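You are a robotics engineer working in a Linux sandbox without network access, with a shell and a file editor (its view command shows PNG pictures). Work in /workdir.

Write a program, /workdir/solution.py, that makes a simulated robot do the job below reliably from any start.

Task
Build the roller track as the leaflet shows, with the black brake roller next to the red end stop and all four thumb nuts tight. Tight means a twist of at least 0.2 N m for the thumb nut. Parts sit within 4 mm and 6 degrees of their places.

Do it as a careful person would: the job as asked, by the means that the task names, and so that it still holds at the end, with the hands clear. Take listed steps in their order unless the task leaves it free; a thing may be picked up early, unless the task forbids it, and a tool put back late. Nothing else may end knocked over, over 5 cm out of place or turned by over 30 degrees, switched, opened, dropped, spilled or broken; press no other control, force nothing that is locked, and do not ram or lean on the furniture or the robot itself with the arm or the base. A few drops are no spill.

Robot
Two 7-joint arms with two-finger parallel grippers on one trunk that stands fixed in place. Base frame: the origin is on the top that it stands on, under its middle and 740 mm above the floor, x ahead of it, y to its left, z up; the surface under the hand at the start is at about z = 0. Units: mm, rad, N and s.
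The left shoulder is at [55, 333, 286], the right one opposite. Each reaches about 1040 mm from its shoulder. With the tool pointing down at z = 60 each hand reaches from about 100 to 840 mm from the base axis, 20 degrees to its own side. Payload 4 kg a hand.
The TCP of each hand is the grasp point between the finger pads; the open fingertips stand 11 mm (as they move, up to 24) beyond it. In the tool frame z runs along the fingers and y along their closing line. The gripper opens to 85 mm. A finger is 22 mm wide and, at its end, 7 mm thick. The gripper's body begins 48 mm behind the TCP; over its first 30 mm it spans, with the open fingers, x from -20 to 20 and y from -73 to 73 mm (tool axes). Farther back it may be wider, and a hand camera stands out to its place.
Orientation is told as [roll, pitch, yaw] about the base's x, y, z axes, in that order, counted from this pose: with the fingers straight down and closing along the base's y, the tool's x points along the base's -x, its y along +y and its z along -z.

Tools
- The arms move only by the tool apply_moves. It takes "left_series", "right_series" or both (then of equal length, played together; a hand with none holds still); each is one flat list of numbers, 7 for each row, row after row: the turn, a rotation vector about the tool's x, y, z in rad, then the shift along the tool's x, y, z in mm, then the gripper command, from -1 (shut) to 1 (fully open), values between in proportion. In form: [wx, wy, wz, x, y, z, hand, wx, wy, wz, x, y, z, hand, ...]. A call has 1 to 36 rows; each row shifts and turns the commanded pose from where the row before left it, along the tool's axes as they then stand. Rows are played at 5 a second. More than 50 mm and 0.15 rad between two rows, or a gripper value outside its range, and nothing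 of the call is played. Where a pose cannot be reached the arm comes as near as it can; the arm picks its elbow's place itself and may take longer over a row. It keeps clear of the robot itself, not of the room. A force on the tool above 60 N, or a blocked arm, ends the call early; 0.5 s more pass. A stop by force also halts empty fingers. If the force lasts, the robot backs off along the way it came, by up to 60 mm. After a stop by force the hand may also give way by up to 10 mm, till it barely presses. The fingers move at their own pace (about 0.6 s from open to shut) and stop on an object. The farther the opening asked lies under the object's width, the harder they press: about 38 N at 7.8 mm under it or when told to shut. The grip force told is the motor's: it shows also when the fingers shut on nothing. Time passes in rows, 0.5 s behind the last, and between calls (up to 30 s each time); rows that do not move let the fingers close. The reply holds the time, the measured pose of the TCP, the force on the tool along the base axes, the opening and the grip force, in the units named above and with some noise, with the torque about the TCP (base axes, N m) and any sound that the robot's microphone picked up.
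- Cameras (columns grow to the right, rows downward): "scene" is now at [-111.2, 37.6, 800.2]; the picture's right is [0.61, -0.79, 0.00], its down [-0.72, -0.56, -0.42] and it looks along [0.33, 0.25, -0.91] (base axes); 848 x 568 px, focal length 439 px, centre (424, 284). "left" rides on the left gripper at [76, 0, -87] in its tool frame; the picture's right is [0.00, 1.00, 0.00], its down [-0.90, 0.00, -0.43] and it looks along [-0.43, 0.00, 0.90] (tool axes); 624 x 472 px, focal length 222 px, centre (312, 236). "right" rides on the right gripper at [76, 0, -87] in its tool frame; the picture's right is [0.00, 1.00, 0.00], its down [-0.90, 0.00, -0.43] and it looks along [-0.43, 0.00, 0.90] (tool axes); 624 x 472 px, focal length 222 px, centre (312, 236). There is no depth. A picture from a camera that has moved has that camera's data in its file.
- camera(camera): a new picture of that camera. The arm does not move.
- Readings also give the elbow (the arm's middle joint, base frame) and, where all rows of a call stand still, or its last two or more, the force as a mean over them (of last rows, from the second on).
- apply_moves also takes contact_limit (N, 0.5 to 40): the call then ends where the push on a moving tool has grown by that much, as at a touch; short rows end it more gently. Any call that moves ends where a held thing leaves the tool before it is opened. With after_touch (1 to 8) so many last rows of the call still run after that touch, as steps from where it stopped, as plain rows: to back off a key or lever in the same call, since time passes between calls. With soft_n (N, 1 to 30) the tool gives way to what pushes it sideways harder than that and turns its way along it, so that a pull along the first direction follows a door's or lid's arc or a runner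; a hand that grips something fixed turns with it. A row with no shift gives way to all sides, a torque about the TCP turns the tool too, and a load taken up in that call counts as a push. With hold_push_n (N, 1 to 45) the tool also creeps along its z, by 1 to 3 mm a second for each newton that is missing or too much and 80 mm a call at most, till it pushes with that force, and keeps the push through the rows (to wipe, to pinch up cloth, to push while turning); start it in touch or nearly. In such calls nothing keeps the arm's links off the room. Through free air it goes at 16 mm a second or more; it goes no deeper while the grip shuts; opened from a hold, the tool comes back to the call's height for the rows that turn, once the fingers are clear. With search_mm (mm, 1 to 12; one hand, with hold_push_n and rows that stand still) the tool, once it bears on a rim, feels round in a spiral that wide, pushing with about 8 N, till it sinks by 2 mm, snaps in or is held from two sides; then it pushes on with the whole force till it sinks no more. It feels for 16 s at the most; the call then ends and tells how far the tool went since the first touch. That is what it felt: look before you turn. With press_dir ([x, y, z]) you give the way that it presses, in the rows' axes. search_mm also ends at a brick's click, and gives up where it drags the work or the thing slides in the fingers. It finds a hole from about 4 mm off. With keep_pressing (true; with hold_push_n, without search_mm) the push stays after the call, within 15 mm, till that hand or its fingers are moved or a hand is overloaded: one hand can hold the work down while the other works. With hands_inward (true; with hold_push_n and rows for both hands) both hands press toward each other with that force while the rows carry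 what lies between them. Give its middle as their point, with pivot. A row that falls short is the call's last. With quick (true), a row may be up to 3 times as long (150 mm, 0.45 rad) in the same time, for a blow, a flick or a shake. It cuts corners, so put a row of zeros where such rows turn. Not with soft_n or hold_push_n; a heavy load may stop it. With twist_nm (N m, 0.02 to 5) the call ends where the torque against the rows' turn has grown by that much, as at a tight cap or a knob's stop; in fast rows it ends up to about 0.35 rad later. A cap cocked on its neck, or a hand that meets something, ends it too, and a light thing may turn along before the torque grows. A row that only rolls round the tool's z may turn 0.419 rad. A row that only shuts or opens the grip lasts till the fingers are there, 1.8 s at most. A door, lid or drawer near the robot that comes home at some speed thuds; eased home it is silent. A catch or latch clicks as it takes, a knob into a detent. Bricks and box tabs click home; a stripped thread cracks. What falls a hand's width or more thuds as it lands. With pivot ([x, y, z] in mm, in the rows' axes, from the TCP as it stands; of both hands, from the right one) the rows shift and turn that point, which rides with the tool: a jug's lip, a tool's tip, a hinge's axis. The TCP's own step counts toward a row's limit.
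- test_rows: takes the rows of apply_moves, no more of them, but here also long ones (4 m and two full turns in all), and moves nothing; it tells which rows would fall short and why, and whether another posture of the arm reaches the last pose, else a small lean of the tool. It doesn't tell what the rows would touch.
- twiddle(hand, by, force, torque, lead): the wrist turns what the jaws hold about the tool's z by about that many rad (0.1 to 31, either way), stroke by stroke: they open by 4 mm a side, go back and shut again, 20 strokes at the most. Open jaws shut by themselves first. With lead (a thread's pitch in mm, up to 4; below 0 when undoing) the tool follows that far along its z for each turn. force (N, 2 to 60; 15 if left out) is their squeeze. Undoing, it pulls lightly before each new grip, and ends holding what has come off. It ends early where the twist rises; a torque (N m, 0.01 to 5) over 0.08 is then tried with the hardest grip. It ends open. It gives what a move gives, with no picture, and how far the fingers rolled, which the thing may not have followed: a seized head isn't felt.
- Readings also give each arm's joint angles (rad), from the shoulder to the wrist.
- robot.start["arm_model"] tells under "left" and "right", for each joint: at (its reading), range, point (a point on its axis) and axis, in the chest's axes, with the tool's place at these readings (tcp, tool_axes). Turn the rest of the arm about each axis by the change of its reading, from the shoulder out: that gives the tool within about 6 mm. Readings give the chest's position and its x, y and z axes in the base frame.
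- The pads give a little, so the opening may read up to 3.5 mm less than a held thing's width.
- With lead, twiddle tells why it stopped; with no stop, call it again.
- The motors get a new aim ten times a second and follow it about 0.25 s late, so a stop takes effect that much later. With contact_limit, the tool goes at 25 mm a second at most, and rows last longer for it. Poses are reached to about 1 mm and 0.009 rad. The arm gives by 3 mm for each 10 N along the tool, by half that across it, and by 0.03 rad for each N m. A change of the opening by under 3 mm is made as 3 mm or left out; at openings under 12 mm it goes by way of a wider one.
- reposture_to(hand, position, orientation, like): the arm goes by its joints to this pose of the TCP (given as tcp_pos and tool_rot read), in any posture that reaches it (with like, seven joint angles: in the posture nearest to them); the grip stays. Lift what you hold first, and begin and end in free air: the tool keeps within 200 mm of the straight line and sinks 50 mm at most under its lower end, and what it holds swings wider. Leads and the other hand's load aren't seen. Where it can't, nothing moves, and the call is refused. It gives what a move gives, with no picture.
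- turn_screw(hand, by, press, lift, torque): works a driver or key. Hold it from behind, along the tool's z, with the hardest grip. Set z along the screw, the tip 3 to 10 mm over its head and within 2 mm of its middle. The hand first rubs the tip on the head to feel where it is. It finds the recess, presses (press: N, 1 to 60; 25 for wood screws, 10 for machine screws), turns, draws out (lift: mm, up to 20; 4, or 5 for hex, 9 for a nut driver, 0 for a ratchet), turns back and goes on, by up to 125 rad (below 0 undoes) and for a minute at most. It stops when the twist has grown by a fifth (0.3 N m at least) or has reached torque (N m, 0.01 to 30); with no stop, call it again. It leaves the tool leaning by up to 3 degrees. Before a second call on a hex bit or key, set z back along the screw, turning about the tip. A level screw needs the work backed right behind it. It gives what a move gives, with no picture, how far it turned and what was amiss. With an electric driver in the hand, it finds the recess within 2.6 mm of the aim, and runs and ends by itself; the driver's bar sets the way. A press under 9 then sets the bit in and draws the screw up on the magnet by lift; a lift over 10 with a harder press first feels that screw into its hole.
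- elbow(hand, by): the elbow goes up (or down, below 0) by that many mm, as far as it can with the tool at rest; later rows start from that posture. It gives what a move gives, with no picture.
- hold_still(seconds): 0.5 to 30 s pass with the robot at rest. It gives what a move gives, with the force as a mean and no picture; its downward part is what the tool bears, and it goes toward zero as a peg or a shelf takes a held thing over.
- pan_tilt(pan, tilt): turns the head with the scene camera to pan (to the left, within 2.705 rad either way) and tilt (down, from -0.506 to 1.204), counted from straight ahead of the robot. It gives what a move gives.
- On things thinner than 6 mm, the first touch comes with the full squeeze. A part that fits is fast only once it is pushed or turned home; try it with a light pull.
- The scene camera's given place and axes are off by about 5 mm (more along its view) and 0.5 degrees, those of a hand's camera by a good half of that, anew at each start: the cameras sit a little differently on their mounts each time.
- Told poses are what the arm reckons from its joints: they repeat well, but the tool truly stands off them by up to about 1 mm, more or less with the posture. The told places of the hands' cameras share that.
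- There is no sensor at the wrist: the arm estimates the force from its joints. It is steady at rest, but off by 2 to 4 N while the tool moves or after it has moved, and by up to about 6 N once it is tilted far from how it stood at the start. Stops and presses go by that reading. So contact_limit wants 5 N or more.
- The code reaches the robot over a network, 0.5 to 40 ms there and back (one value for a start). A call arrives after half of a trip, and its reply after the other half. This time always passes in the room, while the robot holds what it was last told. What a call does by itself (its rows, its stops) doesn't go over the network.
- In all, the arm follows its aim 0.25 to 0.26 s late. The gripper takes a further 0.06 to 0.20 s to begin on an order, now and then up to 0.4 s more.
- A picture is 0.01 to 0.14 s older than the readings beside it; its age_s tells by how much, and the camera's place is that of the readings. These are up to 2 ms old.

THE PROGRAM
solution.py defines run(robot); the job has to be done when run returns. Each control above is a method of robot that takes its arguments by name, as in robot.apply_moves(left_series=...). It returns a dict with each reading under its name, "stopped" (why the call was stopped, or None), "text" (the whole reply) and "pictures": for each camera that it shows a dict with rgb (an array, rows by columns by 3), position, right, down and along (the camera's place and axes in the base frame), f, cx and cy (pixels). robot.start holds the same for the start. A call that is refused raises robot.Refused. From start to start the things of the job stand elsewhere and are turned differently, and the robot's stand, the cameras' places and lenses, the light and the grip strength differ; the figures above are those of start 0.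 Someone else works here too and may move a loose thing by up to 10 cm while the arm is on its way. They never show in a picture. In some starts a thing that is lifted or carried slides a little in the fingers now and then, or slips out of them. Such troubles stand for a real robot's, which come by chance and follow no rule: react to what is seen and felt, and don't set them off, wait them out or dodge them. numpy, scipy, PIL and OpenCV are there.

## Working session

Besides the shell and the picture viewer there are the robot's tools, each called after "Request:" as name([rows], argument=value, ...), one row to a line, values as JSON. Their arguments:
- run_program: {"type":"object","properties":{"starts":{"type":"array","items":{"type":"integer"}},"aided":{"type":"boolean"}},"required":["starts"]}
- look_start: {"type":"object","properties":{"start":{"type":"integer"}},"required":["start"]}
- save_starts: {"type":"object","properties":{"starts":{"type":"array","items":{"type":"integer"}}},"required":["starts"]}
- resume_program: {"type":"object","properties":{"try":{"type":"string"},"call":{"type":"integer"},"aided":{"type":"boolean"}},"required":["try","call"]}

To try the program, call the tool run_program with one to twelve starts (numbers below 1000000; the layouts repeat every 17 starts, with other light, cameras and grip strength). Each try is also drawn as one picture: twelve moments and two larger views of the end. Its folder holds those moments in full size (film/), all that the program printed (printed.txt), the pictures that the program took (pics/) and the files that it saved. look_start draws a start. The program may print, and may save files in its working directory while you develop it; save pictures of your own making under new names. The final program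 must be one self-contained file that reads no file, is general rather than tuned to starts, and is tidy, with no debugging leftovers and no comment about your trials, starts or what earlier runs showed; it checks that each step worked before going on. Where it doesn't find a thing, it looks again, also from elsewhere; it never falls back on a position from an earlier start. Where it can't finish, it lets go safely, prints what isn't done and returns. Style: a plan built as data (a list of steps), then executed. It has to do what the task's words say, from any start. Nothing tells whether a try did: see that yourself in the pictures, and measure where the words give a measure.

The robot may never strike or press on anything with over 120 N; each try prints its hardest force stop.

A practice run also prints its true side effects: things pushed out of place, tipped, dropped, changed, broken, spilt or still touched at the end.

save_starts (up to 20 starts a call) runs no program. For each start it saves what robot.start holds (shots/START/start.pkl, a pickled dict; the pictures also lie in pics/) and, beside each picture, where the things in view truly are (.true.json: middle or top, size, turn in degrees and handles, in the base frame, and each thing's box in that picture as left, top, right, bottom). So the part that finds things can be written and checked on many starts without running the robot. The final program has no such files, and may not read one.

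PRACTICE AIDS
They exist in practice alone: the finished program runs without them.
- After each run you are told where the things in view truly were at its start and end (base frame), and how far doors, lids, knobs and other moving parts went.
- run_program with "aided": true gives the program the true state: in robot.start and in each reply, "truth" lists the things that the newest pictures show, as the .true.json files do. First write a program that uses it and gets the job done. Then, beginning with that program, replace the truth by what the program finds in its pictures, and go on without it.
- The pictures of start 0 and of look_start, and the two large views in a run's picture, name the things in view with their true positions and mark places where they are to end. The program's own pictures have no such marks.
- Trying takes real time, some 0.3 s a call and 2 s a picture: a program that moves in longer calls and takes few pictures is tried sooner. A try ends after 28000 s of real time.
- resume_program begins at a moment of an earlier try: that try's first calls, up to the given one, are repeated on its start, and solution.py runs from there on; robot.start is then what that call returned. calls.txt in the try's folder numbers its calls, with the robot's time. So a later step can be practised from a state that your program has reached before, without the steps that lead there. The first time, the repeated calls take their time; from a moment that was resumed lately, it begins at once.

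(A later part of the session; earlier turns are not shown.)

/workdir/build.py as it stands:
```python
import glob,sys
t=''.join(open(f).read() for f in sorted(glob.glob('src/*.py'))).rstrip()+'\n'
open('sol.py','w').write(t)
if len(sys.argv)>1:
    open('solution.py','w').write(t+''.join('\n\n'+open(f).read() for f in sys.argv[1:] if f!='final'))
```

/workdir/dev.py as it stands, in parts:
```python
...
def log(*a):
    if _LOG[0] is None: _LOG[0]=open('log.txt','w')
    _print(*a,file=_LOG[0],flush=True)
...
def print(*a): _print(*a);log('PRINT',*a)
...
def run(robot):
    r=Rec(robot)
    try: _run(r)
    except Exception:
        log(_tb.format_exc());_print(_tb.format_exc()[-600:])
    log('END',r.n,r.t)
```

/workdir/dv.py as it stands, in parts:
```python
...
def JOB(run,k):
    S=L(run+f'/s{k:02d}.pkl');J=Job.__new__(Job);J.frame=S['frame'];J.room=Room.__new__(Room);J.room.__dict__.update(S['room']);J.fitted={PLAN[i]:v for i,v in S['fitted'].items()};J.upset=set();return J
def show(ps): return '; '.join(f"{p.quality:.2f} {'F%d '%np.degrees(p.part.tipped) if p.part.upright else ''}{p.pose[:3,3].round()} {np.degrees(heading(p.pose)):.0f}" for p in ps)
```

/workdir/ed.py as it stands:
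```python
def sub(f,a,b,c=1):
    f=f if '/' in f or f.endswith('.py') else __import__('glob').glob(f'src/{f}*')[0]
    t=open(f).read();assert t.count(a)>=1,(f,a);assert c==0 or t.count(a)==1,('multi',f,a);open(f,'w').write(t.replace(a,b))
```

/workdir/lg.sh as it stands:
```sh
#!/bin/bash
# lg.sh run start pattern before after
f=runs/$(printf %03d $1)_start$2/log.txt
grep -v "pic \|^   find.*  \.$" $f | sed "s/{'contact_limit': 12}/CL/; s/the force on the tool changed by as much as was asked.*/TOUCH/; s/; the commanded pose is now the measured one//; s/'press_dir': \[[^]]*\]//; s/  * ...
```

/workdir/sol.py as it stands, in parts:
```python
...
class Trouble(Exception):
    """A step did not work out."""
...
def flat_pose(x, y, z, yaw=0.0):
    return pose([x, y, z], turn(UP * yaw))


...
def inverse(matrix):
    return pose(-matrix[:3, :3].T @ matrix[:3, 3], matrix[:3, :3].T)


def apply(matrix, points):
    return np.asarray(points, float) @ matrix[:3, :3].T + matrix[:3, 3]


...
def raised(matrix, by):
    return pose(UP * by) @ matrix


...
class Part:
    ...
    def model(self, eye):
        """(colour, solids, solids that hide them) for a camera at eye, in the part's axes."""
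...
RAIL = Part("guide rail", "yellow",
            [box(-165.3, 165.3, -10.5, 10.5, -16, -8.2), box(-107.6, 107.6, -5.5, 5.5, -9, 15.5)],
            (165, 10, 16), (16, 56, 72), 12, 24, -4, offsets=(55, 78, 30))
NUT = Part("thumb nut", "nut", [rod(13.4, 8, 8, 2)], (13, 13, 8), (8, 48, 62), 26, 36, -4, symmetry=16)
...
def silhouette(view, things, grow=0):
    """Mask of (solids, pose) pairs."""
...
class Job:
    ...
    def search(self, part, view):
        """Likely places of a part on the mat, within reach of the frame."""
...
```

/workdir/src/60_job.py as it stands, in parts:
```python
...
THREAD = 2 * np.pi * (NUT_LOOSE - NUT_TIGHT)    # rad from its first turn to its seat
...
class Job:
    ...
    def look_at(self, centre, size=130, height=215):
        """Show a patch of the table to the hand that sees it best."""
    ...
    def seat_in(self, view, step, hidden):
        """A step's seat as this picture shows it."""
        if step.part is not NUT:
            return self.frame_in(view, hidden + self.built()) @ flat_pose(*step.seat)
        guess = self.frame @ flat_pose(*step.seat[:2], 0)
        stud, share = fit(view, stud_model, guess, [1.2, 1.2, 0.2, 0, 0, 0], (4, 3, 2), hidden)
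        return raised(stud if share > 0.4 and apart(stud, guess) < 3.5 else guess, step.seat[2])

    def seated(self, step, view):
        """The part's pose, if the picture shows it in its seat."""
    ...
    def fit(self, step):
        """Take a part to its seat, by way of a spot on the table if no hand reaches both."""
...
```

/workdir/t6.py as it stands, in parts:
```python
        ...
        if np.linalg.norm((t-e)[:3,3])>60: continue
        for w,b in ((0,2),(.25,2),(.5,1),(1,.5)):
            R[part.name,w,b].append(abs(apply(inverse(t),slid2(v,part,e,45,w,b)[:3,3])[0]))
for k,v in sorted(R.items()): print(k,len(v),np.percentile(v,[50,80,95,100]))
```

View /workdir/v/a.png

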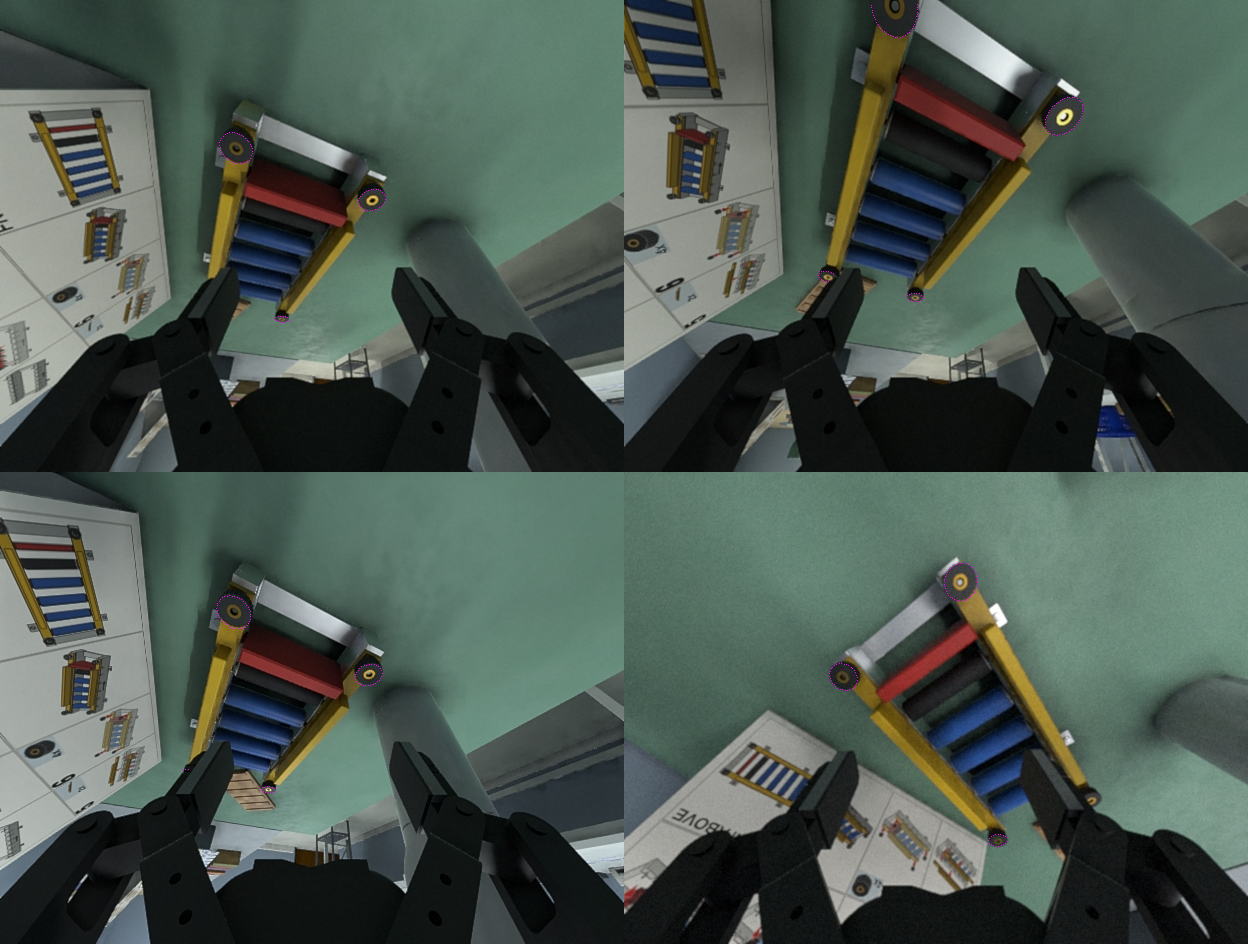

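```bash
cd /workdir && python3 - <<'EOF'
from ed import sub
sub('40','''    inside, beside = (colour - 0.5) * view.free, -0.25 * colour * view.free

    def score(moved):
        shape = silhouette(view, [(part.solids, moved)])
        flanks = silhouette(view, [(part.solids, moved @ flat_pose(0, side * part.half[1], 0)) for side in (-2, 2)])
        return np.vdot(shape, inside) + np.vdot(np.maximum(flanks - shape, 0), beside)
''','''    inside, beside = (colour - 0.5) * view.free, colour * view.free

    def score(moved):
        _, solids, before = part.model(apply(inverse(moved), view.camera[:3, 3]))[0]
        shape = silhouette(view, [(solids, moved)])
        flanks = silhouette(view, [(solids, moved @ flat_pose(0, side * part.half[1], 0)) for side in (-0.5, 0.5)])
        return np.vdot(shape > silhouette(view, [(before, moved)]), inside) - np.vdot(flanks > shape, beside)
''')
sub('60','''        seat = self.frame @ flat_pose(*step.seat) if part is NUT else self.seat_in(view, step, [])
        rock = 0.001 if part is NUT else 0.005 if part is RAIL and len(view.sights) == 1 else 0.04
        placed, share = fit(view, part.model, seat, [1, 0.7, 2, 0.001, 0.004, 0.003], (4, 3, 2), hidden)
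        elsewhere, other = fit(view, part.model, seat, [3, 2, 3, 0.001, rock, 0.02], hidden=hidden)
        if other > share + 0.05:
            placed, share = elsewhere, other
        limits = [4, 4, 9] if part is NUT else [4.5, 4, 6]
''','''        if part is NUT:
            seat = raised(self.frame @ flat_pose(*step.seat), -min(self.turned[step.seat], THREAD) / (2 * np.pi))
        else:
            seat = self.seat_in(view, step, [])
        rock = 0.04 if len(view.sights) > 1 else 0.004
        placed, share = fit(view, part.model, seat, [1, 0.7, 2, 0.001, rock, 0.003], (4, 3, 2), hidden)
        rock = rock if part in (RAIL, NUT) else 0.04
        elsewhere, other = fit(view, part.model, seat, [3, 2, 3, 0.001, rock, 0.02], hidden=hidden)
        if other > share + 0.05:
            placed, share = elsewhere, other
        limits = {NUT: [4, 4, 9], RAIL: [4.5, 4, 5]}.get(part, [4.5, 4, 6])
''')
sub('60','''        self.turned = {}    # step: rad that its nut has been turned
''','''        self.turned = defaultdict(float)    # seat: rad that its nut has been turned
''')
sub('10','from collections import deque','from collections import defaultdict, deque')
sub('60','''            self.turned[step] = 0.0
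''','''            self.turned[step.seat] = 0.0
''')
sub('60','''self.turned.get(step, 0.0) < THREAD + 20:
            done = self.turned.get(step, 0.0)
''','''self.turned[step.seat] < THREAD + 20:
            done = self.turned[step.seat]
''')
sub('60','self.turned[step] = done','self.turned[step.seat] = done')
sub('60','self.turned[step] = THREAD / 2','self.turned[step.seat] = THREAD / 2')
sub('60','''        unseen = list(self.fitted)
        for x in (0, -90, 90):
            view = self.look_at(apply(self.frame, [x, 0, 0]), 120, 190)
            unseen = [step for step in unseen if view is None or self.seated(step, view) is None]
            if not unseen:
                return
        raise Trouble("not confirmed: " + ", ".join(step.text for step in unseen))
''','''        unseen = list(self.fitted)
        for target in (None, *unseen):
            if target is None:
                view = self.look_at(self.frame[:3, 3], 120, 190)
            elif target in unseen:
                view = self.look_at(self.fitted[target][:3, 3], 40, 150)
            else:
                continue
            unseen = [step for step in unseen if view is None or self.seated(step, view) is None]
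        if unseen:
            raise Trouble("not confirmed: " + ", ".join(step.text for step in unseen))
''')
EOF
sed -i 's/J.upset=set();return J/J.upset=set();J.turned=defaultdict(float);return J/' dv.py
python3 build.py; sed -i 's/for w,b in ((0,2),(.25,2),(.5,1),(1,.5)):/for w,b in ((1,.5),):/; s/slid2(v,part,e,45,w,b)/slid(v,part,e,45)/' t6.py; time python3 t6.py; python3 t4.py | awk '{print $1,$2,$5,$NF}' | tr '\n' ';'; sed -n '/def tighten/,/def inspect/p' src/60_job.py
```

```text
('brake roller', 1, 0.5) 40 [0.73 1.31 1.76 3.27]
('end stop', 1, 0.5) 40 [0.57 1.01 1.47 2.57]
('guide rail', 1, 0.5) 81 [0.47 0.89 1.51 6.47]
('track roller', 1, 0.5) 160 [0.78 1.23 2.02 2.94]
029_start17 161 60.0 False;029_start17 170 60.0 False;029_start18 138 56.0 True;029_start18 161 60.0 False;029_start21 149 56.0 True;029_start21 172 56.0 True;029_start22 144 56.0 True;029_start22 167 56.0 True;029_start24 143 9.0 False;029_start24 201 56.0 True;029_start24 229 56.0 True;029_start26 146 56.0 True;029_start26 168 60.0 False;029_start26 177 60.0 False;029_start26 198 56.0 True;029_start36 151 56.0 True;029_start36 172 56.0 True;029_start37 142 56.0 True;029_start37 168 56.0 True;029_start47 143 56.0 True;029_start47 168 56.0 True;029_start48 151 56.0 True;029_start48 191 56.0 True;    def tighten(self, step):
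        """Run a nut down in strokes of the wrist, until it resists with enough twist."""
        stud = apply(self.frame, [*step.seat[:2], NUT_TIGHT + 0.5])
        sectors = list(self.sectors(stud))
        if not sectors:
            raise Trouble("no hand can turn this nut")
        _, arm, grip, low, high = max(sectors, key=lambda sector: sector[0])
        self.use(arm)
        arm.opening = NUT.opening
        middle = (low + high) / 2
        yaw = np.clip(middle + wrap(tool_yaw(arm.aim) - middle), low, high)
        over = above(flat_pose(*stud, yaw) @ grip, NUT.opening)
        if apart(arm.aim, over) > 8 or angle_between(arm.aim, over) > 0.1:
            self.travel(arm, over)
            self.look(arm)
        nut = self.seated(step, self.views[0])
        if nut is None:
            fitting = next(other for other in PLAN if other.seat == step.seat)
            self.fitted.pop(fitting, None)
            self.turned[step.seat] = 0.0
            self.fit(fitting)
            raise Trouble("the nut had left its stud")
        stud[:2] = nut[:2, 3]
        tool = flat_pose(*stud, yaw) @ grip
        arm.settle(raised(tool, 24), 1.0)
        arm.reach_down(tool[2, 3])
        stops = 0
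        while stops < 2 and self.turned[step.seat] < THREAD + 20:
            done = self.turned[step.seat]
            running = done < THREAD - 3
            length = min(high - low, THREAD - 2 - done if running else 2.0)
            start = yaw if yaw - low > min(length, 1.5) else middle + length / 2
            yaw, resisted = self.stroke(arm, stud, grip, yaw, start, max(low, start - length), not running)
            self.turned[step.seat] = done + start - yaw
            stops = stops + 1 if resisted else 0
        start = max(yaw, low + 0.4)    # a stop by twist eases back a little, so a plain stroke comes last
        self.stroke(arm, stud, grip, yaw, start, start - 0.4, False)
        view = self.release(arm, NUT.opening)
        if stops < 2 or self.seated(step, view) is None:
            self.turned[step.seat] = THREAD / 2
            raise Trouble("the nut is not tight")

    @staticmethod
    def stroke(arm, stud, grip, yaw, start, end, feeling):
        """Turn back open from yaw to start, then shut toward end. Returns the yaw reached and if the nut resisted."""
        def roll(a, b, fast):
            step = 0.4 if fast and grip[2, 2] < -0.999 else 0.14
            return [flat_pose(*stud, angle) @ grip for angle in np.linspace(a, b, int(abs(b - a) / step) + 2)]

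        back, forth = roll(yaw, start, True), roll(start, end, not feeling)
        arm.opening = NUT.opening
        arm.follow([arm.aim] + between(arm.aim, back[0]) + back[1:])
        arm.aim = arm.tool    # each letting go shifts the hand a little, so the grip starts from the measured pose
        onto = between(arm.aim, forth[0])
        stopped = arm.play(onto + onto[-1:], [NUT.opening] * len(onto) + [0])
        if stopped or not arm.holds(NUT):
            raise Trouble(stopped or "the fingers did not get the nut")
        arm.opening = 0
        stopped = arm.play(forth[1:], **{"twist_nm": TWIST} if feeling else {})
        if stopped and "torque grew" not in stopped:
            raise Trouble(stopped)
        return end + wrap(tool_yaw(arm.tool) - end), bool(stopped)

    def inspect(self, _):
real	0m10.725s
user	0m10.628s
sys	0m0.280s
```

```bash
cd /workdir && sed -i "s/    log('END',r.n,r.t)/    log('END',r.n,r.t,'MB',__import__('resource').getrusage(0).ru_maxrss\/\/1024)/" dev.py && python3 mock.py 0 2 2>&1 | tail -4; python3 build.py dev.py
```

```text
0 calr93/93/95/96 call98/100/100/96 trL trL trL-0.2 trL-0.2 brL-0.2 enL-0.2 guL guL-0.4(2.1) thL [l4.8] thL [l4.8] thL-0.2 [r4.8] thR-0.4 [r4.8] | rows 715 gap 26 top 141 2s
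2 calr98/96/98/96 call96/98/100/100 trL-0.2 trL-0.2 trL-0.2 trL-0.2 brL enL guL guL-0.2 thL-0.2 [l2.8-0.4] thL [l4.8] thL+0.2 [l4.8] thR(2.7) [r4.8] | rows 736 gap 7 top 139 2s
```

Request:
run_program(starts=[17,18,22,24,26,36,23,27], aided=true)

```text
start 17: the program ran to its end; ended at 749 s after 411 calls; force stops 0; side effects: none; picture: runs/032_start17/film.png
truly, at the start (base frame, mm): track roller middle [188.0, 785.0, 22.0], turned 118.0 degrees; track roller middle [208.0, 747.0, 22.0], turned 118.0 degrees; track roller middle [248.0, 670.0, 22.0], turned 118.0 degrees; track roller middle [268.0, 632.0, 22.0], turned 118.0 degrees; brake roller middle [226.0, 713.0, 22.0], turned 118.0 degrees; end stop middle [462.0, 21.0, 26.0], turned -160.0 degrees; guide rail middle [445.0, 307.0, 16.0], turned 95.0 degrees; guide rail middle [203.0, 133.0, 16.0], turned -15.0 degrees; thumb nut middle [210.0, -33.0, 8.0], turned 0.0 degrees; thumb nut middle [98.0, 32.0, 8.0], turned 36.0 degrees; thumb nut middle [200.0, 41.0, 8.0], turned -43.0 degrees; thumb nut middle [347.0, 27.0, 8.0], turned 11.0 degrees; roller rest middle [227.0, 711.0, 6.0], turned -62.0 degrees; yellow route label middle [266.0, 1056.0, 75.0], turned -90.0 degrees; network card middle [380.0, -150.0, 26.0], turned -90.0 degrees; roll guide middle [285.0, -125.0, 27.0], turned -90.0 degrees
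truly, at the end (base frame, mm): track roller middle [305.0, 396.0, 30.0], turned 90.0 degrees; track roller middle [305.0, 346.0, 30.0], turned 90.0 degrees; track roller middle [305.0, 445.0, 30.0], turned 90.0 degrees; track roller middle [305.0, 496.0, 30.0], turned 90.0 degrees; brake roller middle [305.0, 295.0, 30.0], turned 90.0 degrees; end stop middle [304.0, 255.0, 40.0], turned -90.0 degrees; guide rail middle [236.0, 370.0, 56.0], turned 90.0 degrees; guide rail middle [374.0, 369.0, 56.0], turned -90.0 degrees; thumb nut middle [237.0, 218.0, 56.0], turned -84.0 degrees; thumb nut middle [373.0, 218.0, 56.0], turned -28.0 degrees; thumb nut middle [373.0, 522.0, 56.0], turned -61.0 degrees; thumb nut middle [237.0, 522.0, 56.0], turned 62.0 degrees; spare printer cover middle [375.0, -745.0, 32.0], turned -90.0 degrees; battery pack middle [225.0, -780.0, 28.0], turned -90.0 degrees; bearing clip middle [215.0, -665.0, 9.0], turned -90.0 degrees; bearing clip middle [215.0, -720.0, 9.0], turned -90.0 degrees
check the track: not confirmed: fit thumb nut 1
Not done: check the track

start 18: the program ran to its end; ended at 777 s after 427 calls; force stops 0; side effects: none; picture: runs/032_start18/film.png
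truly, at the start (base frame, mm): track roller middle [196.0, 293.0, 22.0], turned 128.0 degrees; track roller middle [222.0, 259.0, 22.0], turned 128.0 degrees; track roller middle [275.0, 191.0, 22.0], turned 128.0 degrees; track roller middle [301.0, 157.0, 22.0], turned 128.0 degrees; brake roller middle [245.0, 229.0, 22.0], turned 128.0 degrees; end stop middle [390.0, -455.0, 26.0], turned -90.0 degrees; guide rail middle [340.0, -345.0, 16.0], turned 0.0 degrees; guide rail middle [360.0, -405.0, 16.0], turned 5.0 degrees; thumb nut middle [72.0, -459.0, 8.0], turned -122.0 degrees; thumb nut middle [281.0, -558.0, 8.0], turned -59.0 degrees; thumb nut middle [271.0, -484.0, 8.0], turned 89.0 degrees; thumb nut middle [224.0, -503.0, 8.0], turned -28.0 degrees; platen roller middle [229.0, -803.0, 17.0], turned 0.0 degrees; print head middle [305.0, -805.0, 19.0], turned -90.0 degrees; roll guide middle [285.0, -675.0, 27.0], turned -90.0 degrees; narrow label roll middle [405.0, -805.0, 37.0], turned 0.0 degrees
truly, at the end (base frame, mm): track roller middle [306.0, -155.0, 30.0], turned 90.0 degrees; track roller middle [306.0, -105.0, 30.0], turned 90.0 degrees; track roller middle [305.0, -54.0, 30.0], turned 90.0 degrees; track roller middle [306.0, -5.0, 30.0], turned 90.0 degrees; brake roller middle [306.0, -205.0, 30.0], turned 90.0 degrees; end stop middle [304.0, -245.0, 40.0], turned -90.0 degrees; guide rail middle [236.0, -129.0, 56.0], turned 90.0 degrees; guide rail middle [373.0, -129.0, 56.0], turned 90.0 degrees; thumb nut middle [373.0, -282.0, 56.0], turned -155.0 degrees; thumb nut middle [237.0, 22.0, 56.0], turned -13.0 degrees; thumb nut middle [373.0, 22.0, 56.0], turned -35.0 degrees; thumb nut middle [237.0, -282.0, 56.0],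 turned -60.0 degrees; purple route label middle [266.0, 617.0, 75.0], turned -90.0 degrees; label dispenser middle [301.0, 678.0, 38.0], turned -90.0 degrees; yellow route label middle [266.0, 556.0, 75.0], turned -90.0 degrees; roll guide middle [285.0, -675.0, 27.0], turned -90.0 degrees
The track is built.

start 22: the program ran to its end; ended at 870 s after 463 calls; force stops 0; side effects: none; picture: runs/032_start22/film.png
truly, at the start (base frame, mm): track roller middle [143.0, 811.0, 22.0], turned 127.0 degrees; track roller middle [169.0, 776.0, 22.0], turned 127.0 degrees; track roller middle [220.0, 707.0, 22.0], turned 127.0 degrees; track roller middle [246.0, 673.0, 22.0], turned 127.0 degrees; brake roller middle [191.0, 746.0, 22.0], turned 127.0 degrees; end stop middle [338.0, 37.0, 26.0], turned -172.0 degrees; guide rail middle [328.0, 205.0, 16.0], turned -1.0 degrees; guide rail middle [307.0, 152.0, 16.0], turned -1.0 degrees; thumb nut middle [98.0, 63.0, 8.0], turned -175.0 degrees; thumb nut middle [168.0, 86.0, 8.0], turned -2.0 degrees; thumb nut middle [286.0, 53.0, 8.0], turned 86.0 degrees; thumb nut middle [288.0, 5.0, 8.0], turned 84.0 degrees; network card middle [330.0, -100.0, 26.0], turned -90.0 degrees; roller rest middle [193.0, 744.0, 6.0], turned -53.0 degrees; roll guide middle [235.0, -75.0, 27.0], turned -90.0 degrees; roll guide middle [235.0, -125.0, 27.0], turned -90.0 degrees
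truly, at the end (base frame, mm): track roller middle [254.0, 395.0, 30.0], turned 90.0 degrees; track roller middle [254.0, 446.0, 30.0], turned 90.0 degrees; track roller middle [254.0, 496.0, 30.0], turned 90.0 degrees; track roller middle [255.0, 546.0, 30.0], turned 90.0 degrees; brake roller middle [254.0, 345.0, 30.0], turned 90.0 degrees; end stop middle [253.0, 305.0, 40.0], turned -90.0 degrees; guide rail middle [186.0, 421.0, 56.0], turned 90.0 degrees; guide rail middle [323.0, 420.0, 56.0], turned 90.0 degrees; thumb nut middle [187.0, 268.0, 56.0], turned 130.0 degrees; thumb nut middle [323.0, 268.0, 56.0], turned -59.0 degrees; thumb nut middle [187.0, 572.0, 56.0], turned 140.0 degrees; thumb nut middle [323.0, 572.0, 56.0], turned 26.0 degrees; spare printer cover middle [325.0, -695.0, 32.0], turned -90.0 degrees; battery pack middle [175.0, -730.0, 28.0], turned -90.0 degrees; bearing clip middle [165.0, -670.0, 9.0], turned -90.0 degrees; bearing clip middle [165.0, -615.0, 9.0], turned -90.0 degrees
fit thumb nut 4: the fingers did not get the thumb nut
The track is built.

start 24: the program ran to its end; ended at 855 s after 455 calls; force stops 0; side effects: none; picture: runs/032_start24/film.png
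truly, at the start (base frame, mm): track roller middle [284.0, 596.0, 22.0], turned 92.0 degrees; track roller middle [285.0, 553.0, 22.0], turned 92.0 degrees; track roller middle [288.0, 467.0, 22.0], turned 92.0 degrees; track roller middle [289.0, 424.0, 22.0], turned 92.0 degrees; brake roller middle [286.0, 515.0, 22.0], turned 92.0 degrees; end stop middle [558.0, -95.0, 26.0], turned -76.0 degrees; guide rail middle [281.0, -41.0, 16.0], turned 1.0 degrees; guide rail middle [247.0, -94.0, 16.0], turned -4.0 degrees; thumb nut middle [129.0, -149.0, 8.0], turned 2.0 degrees; thumb nut middle [132.0, -249.0, 8.0], turned 163.0 degrees; thumb nut middle [368.0, -198.0, 8.0], turned 29.0 degrees; thumb nut middle [295.0, -201.0, 8.0], turned 23.0 degrees; leaflet middle [564.0, 217.0, 133.0], turned -77.0 degrees; roller rest middle [286.0, 512.0, 6.0], turned -88.0 degrees; roll guide middle [285.0, -325.0, 27.0], turned -90.0 degrees
truly, at the end (base frame, mm): track roller middle [305.0, 146.0, 30.0], turned 90.0 degrees; track roller middle [305.0, 196.0, 30.0], turned 90.0 degrees; track roller middle [305.0, 246.0, 30.0], turned 90.0 degrees; track roller middle [305.0, 296.0, 30.0], turned 90.0 degrees; brake roller middle [305.0, 95.0, 30.0], turned 90.0 degrees; end stop middle [304.0, 55.0, 40.0], turned -90.0 degrees; guide rail middle [237.0, 170.0, 56.0], turned -90.0 degrees; guide rail middle [374.0, 169.0, 56.0], turned -90.0 degrees; thumb nut middle [237.0, 18.0, 56.0], turned -11.0 degrees; thumb nut middle [373.0, 18.0, 56.0], turned 56.0 degrees; thumb nut middle [237.0, 322.0, 56.0], turned 96.0 degrees; thumb nut middle [373.0, 322.0, 56.0], turned -36.0 degrees; yellow route label middle [266.0, 856.0, 75.0], turned -90.0 degrees;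 spare printer base middle [301.0, -720.0, 28.0], turned -90.0 degrees; purple route label middle [266.0, 917.0, 75.0], turned -90.0 degrees; narrow label roll middle [405.0, -505.0, 37.0], turned 0.0 degrees
The track is built.

start 26: the program ran to its end; ended at 789 s after 452 calls; force stops 0; side effects: none; picture: runs/032_start26/film.png
truly, at the start (base frame, mm): track roller middle [176.0, 461.0, 22.0], turned 108.0 degrees; track roller middle [190.0, 420.0, 22.0], turned 108.0 degrees; track roller middle [216.0, 338.0, 22.0], turned 108.0 degrees; track roller middle [230.0, 297.0, 22.0], turned 108.0 degrees; brake roller middle [201.0, 384.0, 22.0], turned 108.0 degrees; end stop middle [416.0, -238.0, 26.0], turned -95.0 degrees; guide rail middle [101.0, -152.0, 16.0], turned 178.0 degrees; guide rail middle [340.0, -197.0, 16.0], turned 0.0 degrees; thumb nut middle [147.0, -256.0, 8.0], turned 91.0 degrees; thumb nut middle [288.0, -331.0, 8.0], turned 54.0 degrees; thumb nut middle [282.0, -253.0, 8.0], turned 60.0 degrees; thumb nut middle [500.0, -306.0, 8.0], turned -158.0 degrees; leaflet middle [547.0, 77.0, 133.0], turned -77.0 degrees; roller rest middle [202.0, 382.0, 6.0], turned -72.0 degrees; yellow route label middle [266.0, 756.0, 75.0], turned -90.0 degrees
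truly, at the end (base frame, mm): track roller middle [305.0, 96.0, 30.0], turned 90.0 degrees; track roller middle [304.0, 46.0, 30.0], turned 90.0 degrees; track roller middle [305.0, 146.0, 30.0], turned 90.0 degrees; track roller middle [305.0, 196.0, 30.0], turned 90.0 degrees; brake roller middle [304.0, -5.0, 30.0], turned 90.0 degrees; end stop middle [304.0, -45.0, 40.0], turned -90.0 degrees; guide rail middle [237.0, 69.0, 56.0], turned 90.0 degrees; guide rail middle [374.0, 70.0, 56.0], turned -90.0 degrees; thumb nut middle [237.0, 222.0, 56.0], turned -38.0 degrees; thumb nut middle [373.0, 222.0, 56.0], turned 141.0 degrees; thumb nut middle [237.0, -82.0, 56.0], turned -10.0 degrees; thumb nut middle [373.0, -82.0, 56.0], turned -178.0 degrees; print head middle [305.0, -605.0, 19.0], turned -90.0 degrees; narrow label roll middle [405.0, -605.0, 37.0], turned 0.0 degrees; platen roller middle [229.0, -602.0, 17.0], turned 0.0 degrees; parts board middle [330.0, -605.0, 6.0], turned -90.0 degrees
The track is built.

start 36: the program ran to its end; ended at 841 s after 447 calls; force stops 0; side effects: none; picture: runs/032_start36/film.png
truly, at the start (base frame, mm): track roller middle [286.0, 671.0, 22.0], turned 116.0 degrees; track roller middle [305.0, 633.0, 22.0], turned 116.0 degrees; track roller middle [342.0, 555.0, 22.0], turned 116.0 degrees; track roller middle [361.0, 516.0, 22.0], turned 116.0 degrees; brake roller middle [321.0, 599.0, 22.0], turned 116.0 degrees; end stop middle [430.0, -91.0, 26.0], turned -87.0 degrees; guide rail middle [328.0, 53.0, 16.0], turned 4.0 degrees; guide rail middle [340.0, 3.0, 16.0], turned 0.0 degrees; thumb nut middle [32.0, 107.0, 8.0], turned -178.0 degrees; thumb nut middle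 [98.0, -152.0, 8.0], turned -50.0 degrees; thumb nut middle [305.0, -68.0, 8.0], turned 62.0 degrees; thumb nut middle [224.0, -142.0, 8.0], turned -173.0 degrees; roller rest middle [322.0, 596.0, 6.0], turned -64.0 degrees; leaflet middle [576.0, 383.0, 133.0], turned -86.0 degrees; yellow route label middle [266.0, 956.0, 75.0], turned -90.0 degrees; roll guide middle [285.0, -225.0, 27.0], turned -90.0 degrees
truly, at the end (base frame, mm): track roller middle [305.0, 295.0, 30.0], turned 90.0 degrees; track roller middle [305.0, 246.0, 30.0], turned 90.0 degrees; track roller middle [304.0, 346.0, 30.0], turned 90.0 degrees; track roller middle [304.0, 396.0, 30.0], turned 90.0 degrees; brake roller middle [305.0, 196.0, 30.0], turned 90.0 degrees; end stop middle [304.0, 155.0, 40.0], turned -90.0 degrees; guide rail middle [237.0, 270.0, 56.0], turned 90.0 degrees; guide rail middle [373.0, 270.0, 56.0], turned -90.0 degrees; thumb nut middle [373.0, 118.0, 56.0], turned 177.0 degrees; thumb nut middle [237.0, 118.0, 56.0], turned -122.0 degrees; thumb nut middle [237.0, 422.0, 56.0], turned 87.0 degrees; thumb nut middle [373.0, 422.0, 56.0], turned 166.0 degrees; spare printer base middle [301.0, -620.0, 28.0], turned -90.0 degrees; bearing clip middle [215.0, -765.0, 9.0], turned -90.0 degrees; spare printer cover middle [375.0, -845.0, 32.0], turned -90.0 degrees; bearing clip middle [215.0, -820.0, 9.0], turned -90.0 degrees
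The track is built.

start 23: the program ran to its end; ended at 903 s after 495 calls; force stops 0; side effects: none; picture: runs/032_start23/film.png
truly, at the start (base frame, mm): track roller middle [240.0, 901.0, 22.0], turned 81.0 degrees; track roller middle [233.0, 859.0, 22.0], turned 81.0 degrees; track roller middle [220.0, 774.0, 22.0], turned 81.0 degrees; track roller middle [213.0, 731.0, 22.0], turned 81.0 degrees; brake roller middle [227.0, 822.0, 22.0], turned 81.0 degrees; end stop middle [384.0, 104.0, 26.0], turned 79.0 degrees; guide rail middle [408.0, 255.0, 16.0], turned 0.0 degrees; guide rail middle [438.0, 205.0, 16.0], turned -2.0 degrees; thumb nut middle [74.0, 159.0, 8.0], turned 175.0 degrees; thumb nut middle [185.0, 48.0, 8.0], turned 174.0 degrees; thumb nut middle [131.0, 236.0, 8.0], turned 111.0 degrees; thumb nut middle [244.0, 84.0, 8.0], turned 75.0 degrees; network card middle [380.0, -50.0, 26.0], turned -90.0 degrees; roll guide middle [285.0, -25.0, 27.0], turned -90.0 degrees; roll guide middle [285.0, -75.0, 27.0], turned -90.0 degrees; peel bar middle [205.0, -45.0, 14.0], turned -90.0 degrees
truly, at the end (base frame, mm): track roller middle [305.0, 446.0, 30.0], turned 90.0 degrees; track roller middle [305.0, 596.0, 30.0], turned 90.0 degrees; track roller middle [305.0, 546.0, 30.0], turned 90.0 degrees; track roller middle [306.0, 496.0, 30.0], turned 90.0 degrees; brake roller middle [306.0, 395.0, 30.0], turned 90.0 degrees; end stop middle [303.0, 355.0, 40.0], turned 90.0 degrees; guide rail middle [236.0, 471.0, 56.0], turned 90.0 degrees; guide rail middle [373.0, 471.0, 56.0], turned -90.0 degrees; thumb nut middle [373.0, 622.0, 56.0], turned 99.0 degrees; thumb nut middle [237.0, 622.0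, 56.0], turned -173.0 degrees; thumb nut middle [237.0, 318.0, 56.0], turned 58.0 degrees; thumb nut middle [373.0, 318.0, 56.0], turned 8.0 degrees; battery pack middle [225.0, -680.0, 28.0], turned -90.0 degrees; spare printer cover middle [375.0, -645.0, 32.0], turned -90.0 degrees; bearing clip middle [215.0, -620.0, 9.0], turned -90.0 degrees; bearing clip middle [215.0, -565.0, 9.0], turned -90.0 degrees
fit guide rail 1: the guide rail is not in its seat
The track is built.

start 27: the program ran to its end; ended at 767 s after 430 calls; force stops 0; side effects: none; picture: runs/032_start27/film.png
truly, at the start (base frame, mm): track roller middle [342.0, 493.0, 22.0], turned 65.0 degrees; track roller middle [324.0, 454.0, 22.0], turned 65.0 degrees; track roller middle [287.0, 376.0, 22.0], turned 65.0 degrees; track roller middle [269.0, 337.0, 22.0], turned 65.0 degrees; brake roller middle [308.0, 420.0, 22.0], turned 65.0 degrees; end stop middle [396.0, -285.0, 26.0], turned -56.0 degrees; guide rail middle [340.0, -145.0, 16.0], turned 0.0 degrees; guide rail middle [340.0, -197.0, 16.0], turned 0.0 degrees; thumb nut middle [124.0, -137.0, 8.0], turned 79.0 degrees; thumb nut middle [162.0, -331.0, 8.0], turned 64.0 degrees; thumb nut middle [254.0, -263.0, 8.0], turned 118.0 degrees; thumb nut middle [472.0, -405.0, 8.0], turned -88.0 degrees; leaflet middle [560.0, 98.0, 133.0], turned -91.0 degrees; roller rest middle [307.0, 417.0, 6.0], turned -115.0 degrees
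truly, at the end (base frame, mm): track roller middle [305.0, 196.0, 30.0], turned 90.0 degrees; track roller middle [305.0, 146.0, 30.0], turned 90.0 degrees; track roller middle [304.0, 45.0, 30.0], turned 90.0 degrees; track roller middle [304.0, 95.0, 30.0], turned 90.0 degrees; brake roller middle [304.0, -5.0, 30.0], turned 90.0 degrees; end stop middle [304.0, -45.0, 40.0], turned -90.0 degrees; guide rail middle [237.0, 71.0, 56.0], turned -90.0 degrees; guide rail middle [373.0, 70.0, 56.0], turned 90.0 degrees; thumb nut middle [373.0, 222.0, 56.0], turned 104.0 degrees; thumb nut middle [373.0, -82.0, 56.0], turned 61.0 degrees; thumb nut middle [237.0, 222.0, 56.0], turned 73.0 degrees; thumb nut middle [237.0, -82.0, 56.0], turned -67.0 degrees; yellow route label middle [266.0, 756.0, 75.0], turned -90.0 degrees; purple route label middle [266.0, 817.0, 75.0], turned -90.0 degrees; narrow label roll middle [405.0, -605.0, 37.0], turned 0.0 degrees; print head middle [305.0, -605.0, 19.0], turned -90.0 degrees
The track is built.
```

```bash
cd /workdir; grep -h "^END" runs/032*/log.txt | tr '\n' ';'; echo; sed -n '/== 18/,$p' runs/032_start17/log.txt | grep "NONE\|pic\|PRINT\|apply" | cut -c1-130; ./lg.sh 32 22 "did not get" 9 4; ./lg.sh 32 23 "not in its seat" 16 12
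```

```text
END 411 749.3 MB 447;END 427 777.0 MB 449;END 463 870.1 MB 439;END 495 902.7 MB 493;END 455 854.6 MB 494;END 452 789.2 MB 460;END 430 767.0 MB 462;END 447 840.7 MB 463;
   [404 apply r 15 t=737.6]  [304.8 300.1 190.8] w 85.2 0.2 F [-1.  -0.7  0.1] Tz 0.05 q [ 0.9  0.9 -0.5 -2.3] 
   [405 pic right]
   seated fit thumb nut 1 NONE err [-0.1 -0.5  6. ]
   seated fit thumb nut 2 NONE err [-0.1 -0.4  6. ]
   [406 apply r 4 t=740.1]  [238.4 382.  150.3] w 85.2 0.0 F [-1.6 -2.2 -0.4] Tz 0.1 q [ 1.1  1.1 -0.5 -2.3] 
   [407 pic right]
   seated fit thumb nut 1 NONE err [-0.1 -0.5  6. ]
PRINT check the track: not confirmed: fit thumb nut 1
   [408 apply r 1 t=740.9]  [238.2 382.  150.1] w 85.2 0.1 F [-1.8 -2.1 -0.5] Tz 0.09 q [ 1.1  1.1 -0.5 -2.3] 
   [409 apply r 2 t=742.6]  [237.2 382.3 184.2] w 85.2 0.0 F [0.  0.6 1. ] Tz 0.19 q [ 1.1  1.  -0.5 -2.3] 
   [410 pic right]
   [411 apply r 31 t=749.3]  [ 287.9 -692.   310.3] w 85.2 0.0 F [-1.1  0.7  1.1] Tz 0.27 q [-0.7  0.3  0.4 -1.8] 
PRINT Not done: check the track
== 16 fit thumb nut 4 call 383 t=710.0 cpu=19
 find thumb nut 0.78 [168. 86. 8. -0.1 0. ] err [-0. -0. -0.] .
 choose right -2.10 [168. 86. 8. -67.6 -0. ] lean -0.0 off 0 relay False
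 [385 r 5 t=711.7] [167.9 86. 110.3] w 36.0 0.2 F [-0.1 0.7 -0.3] Tz 0.19 q [ 1.2 0.5 -0.2 0.5] 
 find thumb nut 0.75 [168.8 86.1 8. 0.1 0. ] err [0.8 0.1 0. ] .
 choose right -2.07 [168.8 86.1 8. -67.4 -0. ] lean -0.0 off 0 relay False
 [388 r 2 t=712.8] [168.4 86.2 52.8] w 36.0 0.1 F [0.6 1.1 0.3] Tz 0.06 q [ 1.2 0.7 -0.1 0.5] 
 [389 r 5 t=714.3] CL [168.2 85.3 27.5] w 36.0 0.1 F [-0.4 0.7 0.8] Tz 0.24 q [ 1.2 0.7 -0.1 0.5] 
 [390 r 1 t=715.4] [168.8 85.9 27.3] w 0.0 20.1 F [-0.6 0.5 0.5] Tz 0.0 q [ 1.2 0.7 -0.1 0.5] 
PRINT fit thumb nut 4: the fingers did not get the thumb nut
 [391 r 1 t=716.5] [168.8 85.5 27.5] w 34.0 0.1 F [-0.7 1. 0.1] Tz 0.04 q [ 1.2 0.7 -0.1 0.5] 
 [392 r 5 t=718.0] [168.5 85.6 110.2] w 34.0 0.1 F [-0.1 -0.8 -2.8] Tz 0.0 q [ 1.2 0.5 -0.2 0.5] 
 find thumb nut 0.75 [185.1 141.6 8. -0.2 0. ] err [0.1 0.6 0. ] .
 choose right -2.02 [185.1 141.6 8. -67.7 0. ] lean -0.0 off 0 relay False
 [135 l 1 t=170.5] [374.3 411.9 105. ] w 12.0 21.6 F [ 0. -0.1 -1.7] Tz 0.05 q [-0.6 0.4 -0.4 1.5] 
 [136 l 3 t=171.7] [372.8 412.9 106.5] w 12.0 22.0 F [-1.4 -0.6 -0.9] Tz 0.15 q [-0.6 0.4 -0.4 1.5] 
 [137 l 3 t=172.8] [373.7 412. 105.3] w 12.0 21.1 F [ 0.3 -0.3 -2.2] Tz 0.05 q [-0.6 0.4 -0.4 1.5] 
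 [138 l 3 t=173.9] [372.2 412.5 106. ] w 12.0 21.9 F [-0.4 0.3 -1.9] Tz 0.0 q [-0.6 0.4 -0.4 1.5] 
 [139 l 3 t=175.0] [374. 412.7 105.6] w 12.0 21.7 F [-0.7 -0.1 -1.5] Tz 0.15 q [-0.6 0.4 -0.4 1.5] 
 [140 l 3 t=176.2] [372.7 412.4 105.7] w 12.0 22.0 F [-0.5 0.2 -1.3] Tz 0.04 q [-0.6 0.4 -0.4 1.5] 
 [141 l 7 t=178.2] CL [373.1 412.4 84.7] w 12.0 21.2 F [ 0.5 0.2 -0.3] Tz 0.03 q [-0.5 0.5 -0.4 1.5] stopped in row 7 (left hand): TOUCH
 [142 l 4 t=179.5] {'hold_push_n': 8, } [373.2 412.4 84.7] w 12.0 22.0 F [-1.2 -0.3 7.1] Tz -0.01 q [-0.5 0.5 -0.4 1.5] 
 [143 l 4 t=186.3] {'hold_push_n': 8, , 'search_mm': 4} [371. 413.2 76.1] w 12.0 22.1 F [ 1.4 -0.9 -0.2] Tz 0.37 q [-0.6 0.5 -0.4 1.5] the left tool went since the first touch: [-2.0, 0.7, -
 [144 l 12 t=189.3] {'hold_push_n': 8, } [371.3 413. 75.9] w 12.0 21.5 F [-1.1 -0.3 8.4] Tz 0.21 q [-0.6 0.5 -0.4 1.5] 
 [145 l 1 t=190.6] [371.1 413. 75.8] w 24.4 0.0 F [ 0. -0.6 0. ] Tz 0.26 q [-0.6 0.5 -0.4 1.5] 
 [146 l 2 t=191.5] [370.9 412.8 108.4] w 24.4 0.0 F [ 0.1 0.2 -0.1] Tz 0.04 q [-0.6 0.4 -0.4 1.6] 
 [148 l 4 t=192.9] [481.4 412.6 124.2] w 24.4 0.0 F [-0.8 -0.5 -1.7] Tz 0.02 q [-0.5 0.5 -0.4 1.5] 
 [150 l 4 t=194.3] [370.6 412.8 108.4] w 24.4 0.0 F [ 0.1 -0.7 -0.6] Tz -0.02 q [-0.6 0.4 -0.4 1.6] 
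 seat_in [ 1.5 -0.3 0.3 0. 0. -0.8]
 seated fit guide rail 1 NONE err [ 0.6 1.7 -0. ] 0.2
PRINT fit guide rail 1: the guide rail is not in its seat
 [151 l 1 t=195.3] [370.8 412.9 108.2] w 34.4 0.1 F [ 0.3 -0.8 -0.4] Tz -0.02 q [-0.6 0.4 -0.4 1.6] 
 [152 l 2 t=196.2] [371.2 413.1 144. ] w 34.4 0.0 F [ 0.3 0. -1.4] Tz -0.02 q [-0.7 0.3 -0.5 1.6] 
 find guide rail 0.77 [408.2 253.8 16.7 0.4 0. ] err [ 0.2 -1.2 0.7] 0.4; 0.60 [370. 462.4 16.4 90.1 0. ] err [ -2. -6.6 -39.6] 0.1 .
 choose left -4.99 [370. 462.4 16.4 90.1 0. ] lean -0.0 off -55 relay False
 [155 l 2 t=198.2] [368.8 407.2 107.6] w 24.4 0.0 F [-1.1 -0.1 -0.5] Tz 0.14 q [-0.6 0.4 -0.4 1.5] 
 [157 l 4 t=199.6] [480.2 407.4 122.3] w 24.4 0.1 F [-0.1 -1.4 -1.4] Tz 0.04 q [-0.5 0.6 -0.4 1.5] 
 [159 l 4 t=200.9] [369.5 407. 107.9] w 24.4 0.1 F [ 0.1 -0.4 -0.1] Tz 0.13 q [-0.6 0.4 -0.4 1.5] 
 find guide rail 0.79 [370.3 469.6 55.2 90.5 -0.5] err [-1.7 0.6 -0.8] 0.5; 0.62 FALLEN0 [ 443.2 250.5 9.8 -179.8 -0. ] err [35.2 -4.5 -6.2] 0.2 .
 choose left -7.11 [370.3 469.6 55.2 90.5 -0.5] lean -0.0 off -55 relay False
 seat_in [ 1.5 -0.4 0.2 0. 0. -1.5]
 seated fit guide rail 1 NONE err [ 0.6 1.7 -0. ] 0.2
 [161 l 1 t=203.2] [370.6 414.7 105.1] w 24.4 0.0 F [ 0.6 -0.3 -0.6] Tz 0.16 q [-0.6 0.4 -0.4 1.6] 
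```

```bash
cd /workdir && cat > t8.py <<'EOF'
import re,glob,sys,numpy as np
for run in sorted(glob.glob('runs/%03d_*'%int(sys.argv[1]))):
    out=[];cur=None
    for l in open(run+'/log.txt'):
        m=re.match(r'== (\d+) (\w+)',l)
        if m:
            if cur: out.append(cur)
            cur=dict(F=0,turn=0,s='',T=[]) if m[2]=='tighten' else None
        if not cur: continue
        m=re.search(r'w ([\d.]+) ([\d.]+) F \[(.*?)\] Tz ([-\d.]+)',l)
        if m:
            cur['F']=max(cur['F'],np.linalg.norm(list(map(float,m[3].split()))));cur['T'].append(float(m[4]))
        m=re.match(r'\s+stroke ([-\d.]+) (\S+)',l)
        if m:
            cur['turn']+=float(m[1])
            if m[2]!='-': cur['s']+=m[2][0]
            cur['last']=cur['T'][-1]-cur['T'][-3]
    print(run[5:],' | '.join(f"{c['turn']:.1f} {c['s']} F{c['F']:.0f} T{c.get('last',0):+.2f}" for c in out))
EOF
python3 t8.py 32
```

```text
032_start17 39.6 fSS F5 T+0.64 | 39.3 fSS F5 T+0.43 | 38.9 fSS F6 T+0.48 | 39.1 fSS F5 T+0.18
032_start18 39.2 fSS F7 T+0.17 | 39.2 fSS F7 T+0.33 | 39.9 fSS F5 T+0.25 | 39.8 fSS F6 T+0.15
032_start22 38.8 fSS F7 T+0.15 | 39.8 fSS F7 T+0.30 | 42.2 ffSfSS F5 T+0.20 | 38.9 fSS F4 T+0.48
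032_start23 39.4 fSS F6 T+0.09 | 39.1 fSS F8 T+0.00 | 38.9 fSS F8 T+0.48 | 39.1 fSS F6 T+0.26
032_start24 52.8 fffffffSfSS F6 T+0.02 | 39.0 fSS F7 T+0.32 | 39.0 fSS F6 T+0.19 | 39.2 fSS F7 T+0.30
032_start26 38.7 fSS F4 T+0.41 | 38.7 fSS F7 T+0.79 | 39.5 fSS F5 T+0.73 | 38.9 fSS F7 T-0.04
032_start27 37.0 SS F8 T-0.01 | 39.2 fSS F6 T+0.53 | 38.8 fSS F7 T+0.17 | 38.7 fSS F5 T+0.33
032_start36 38.9 fSS F7 T+0.86 | 38.9 fSS F8 T+0.63 | 38.8 fSS F6 T+0.22 | 38.5 fSS F8 T+0.72
```

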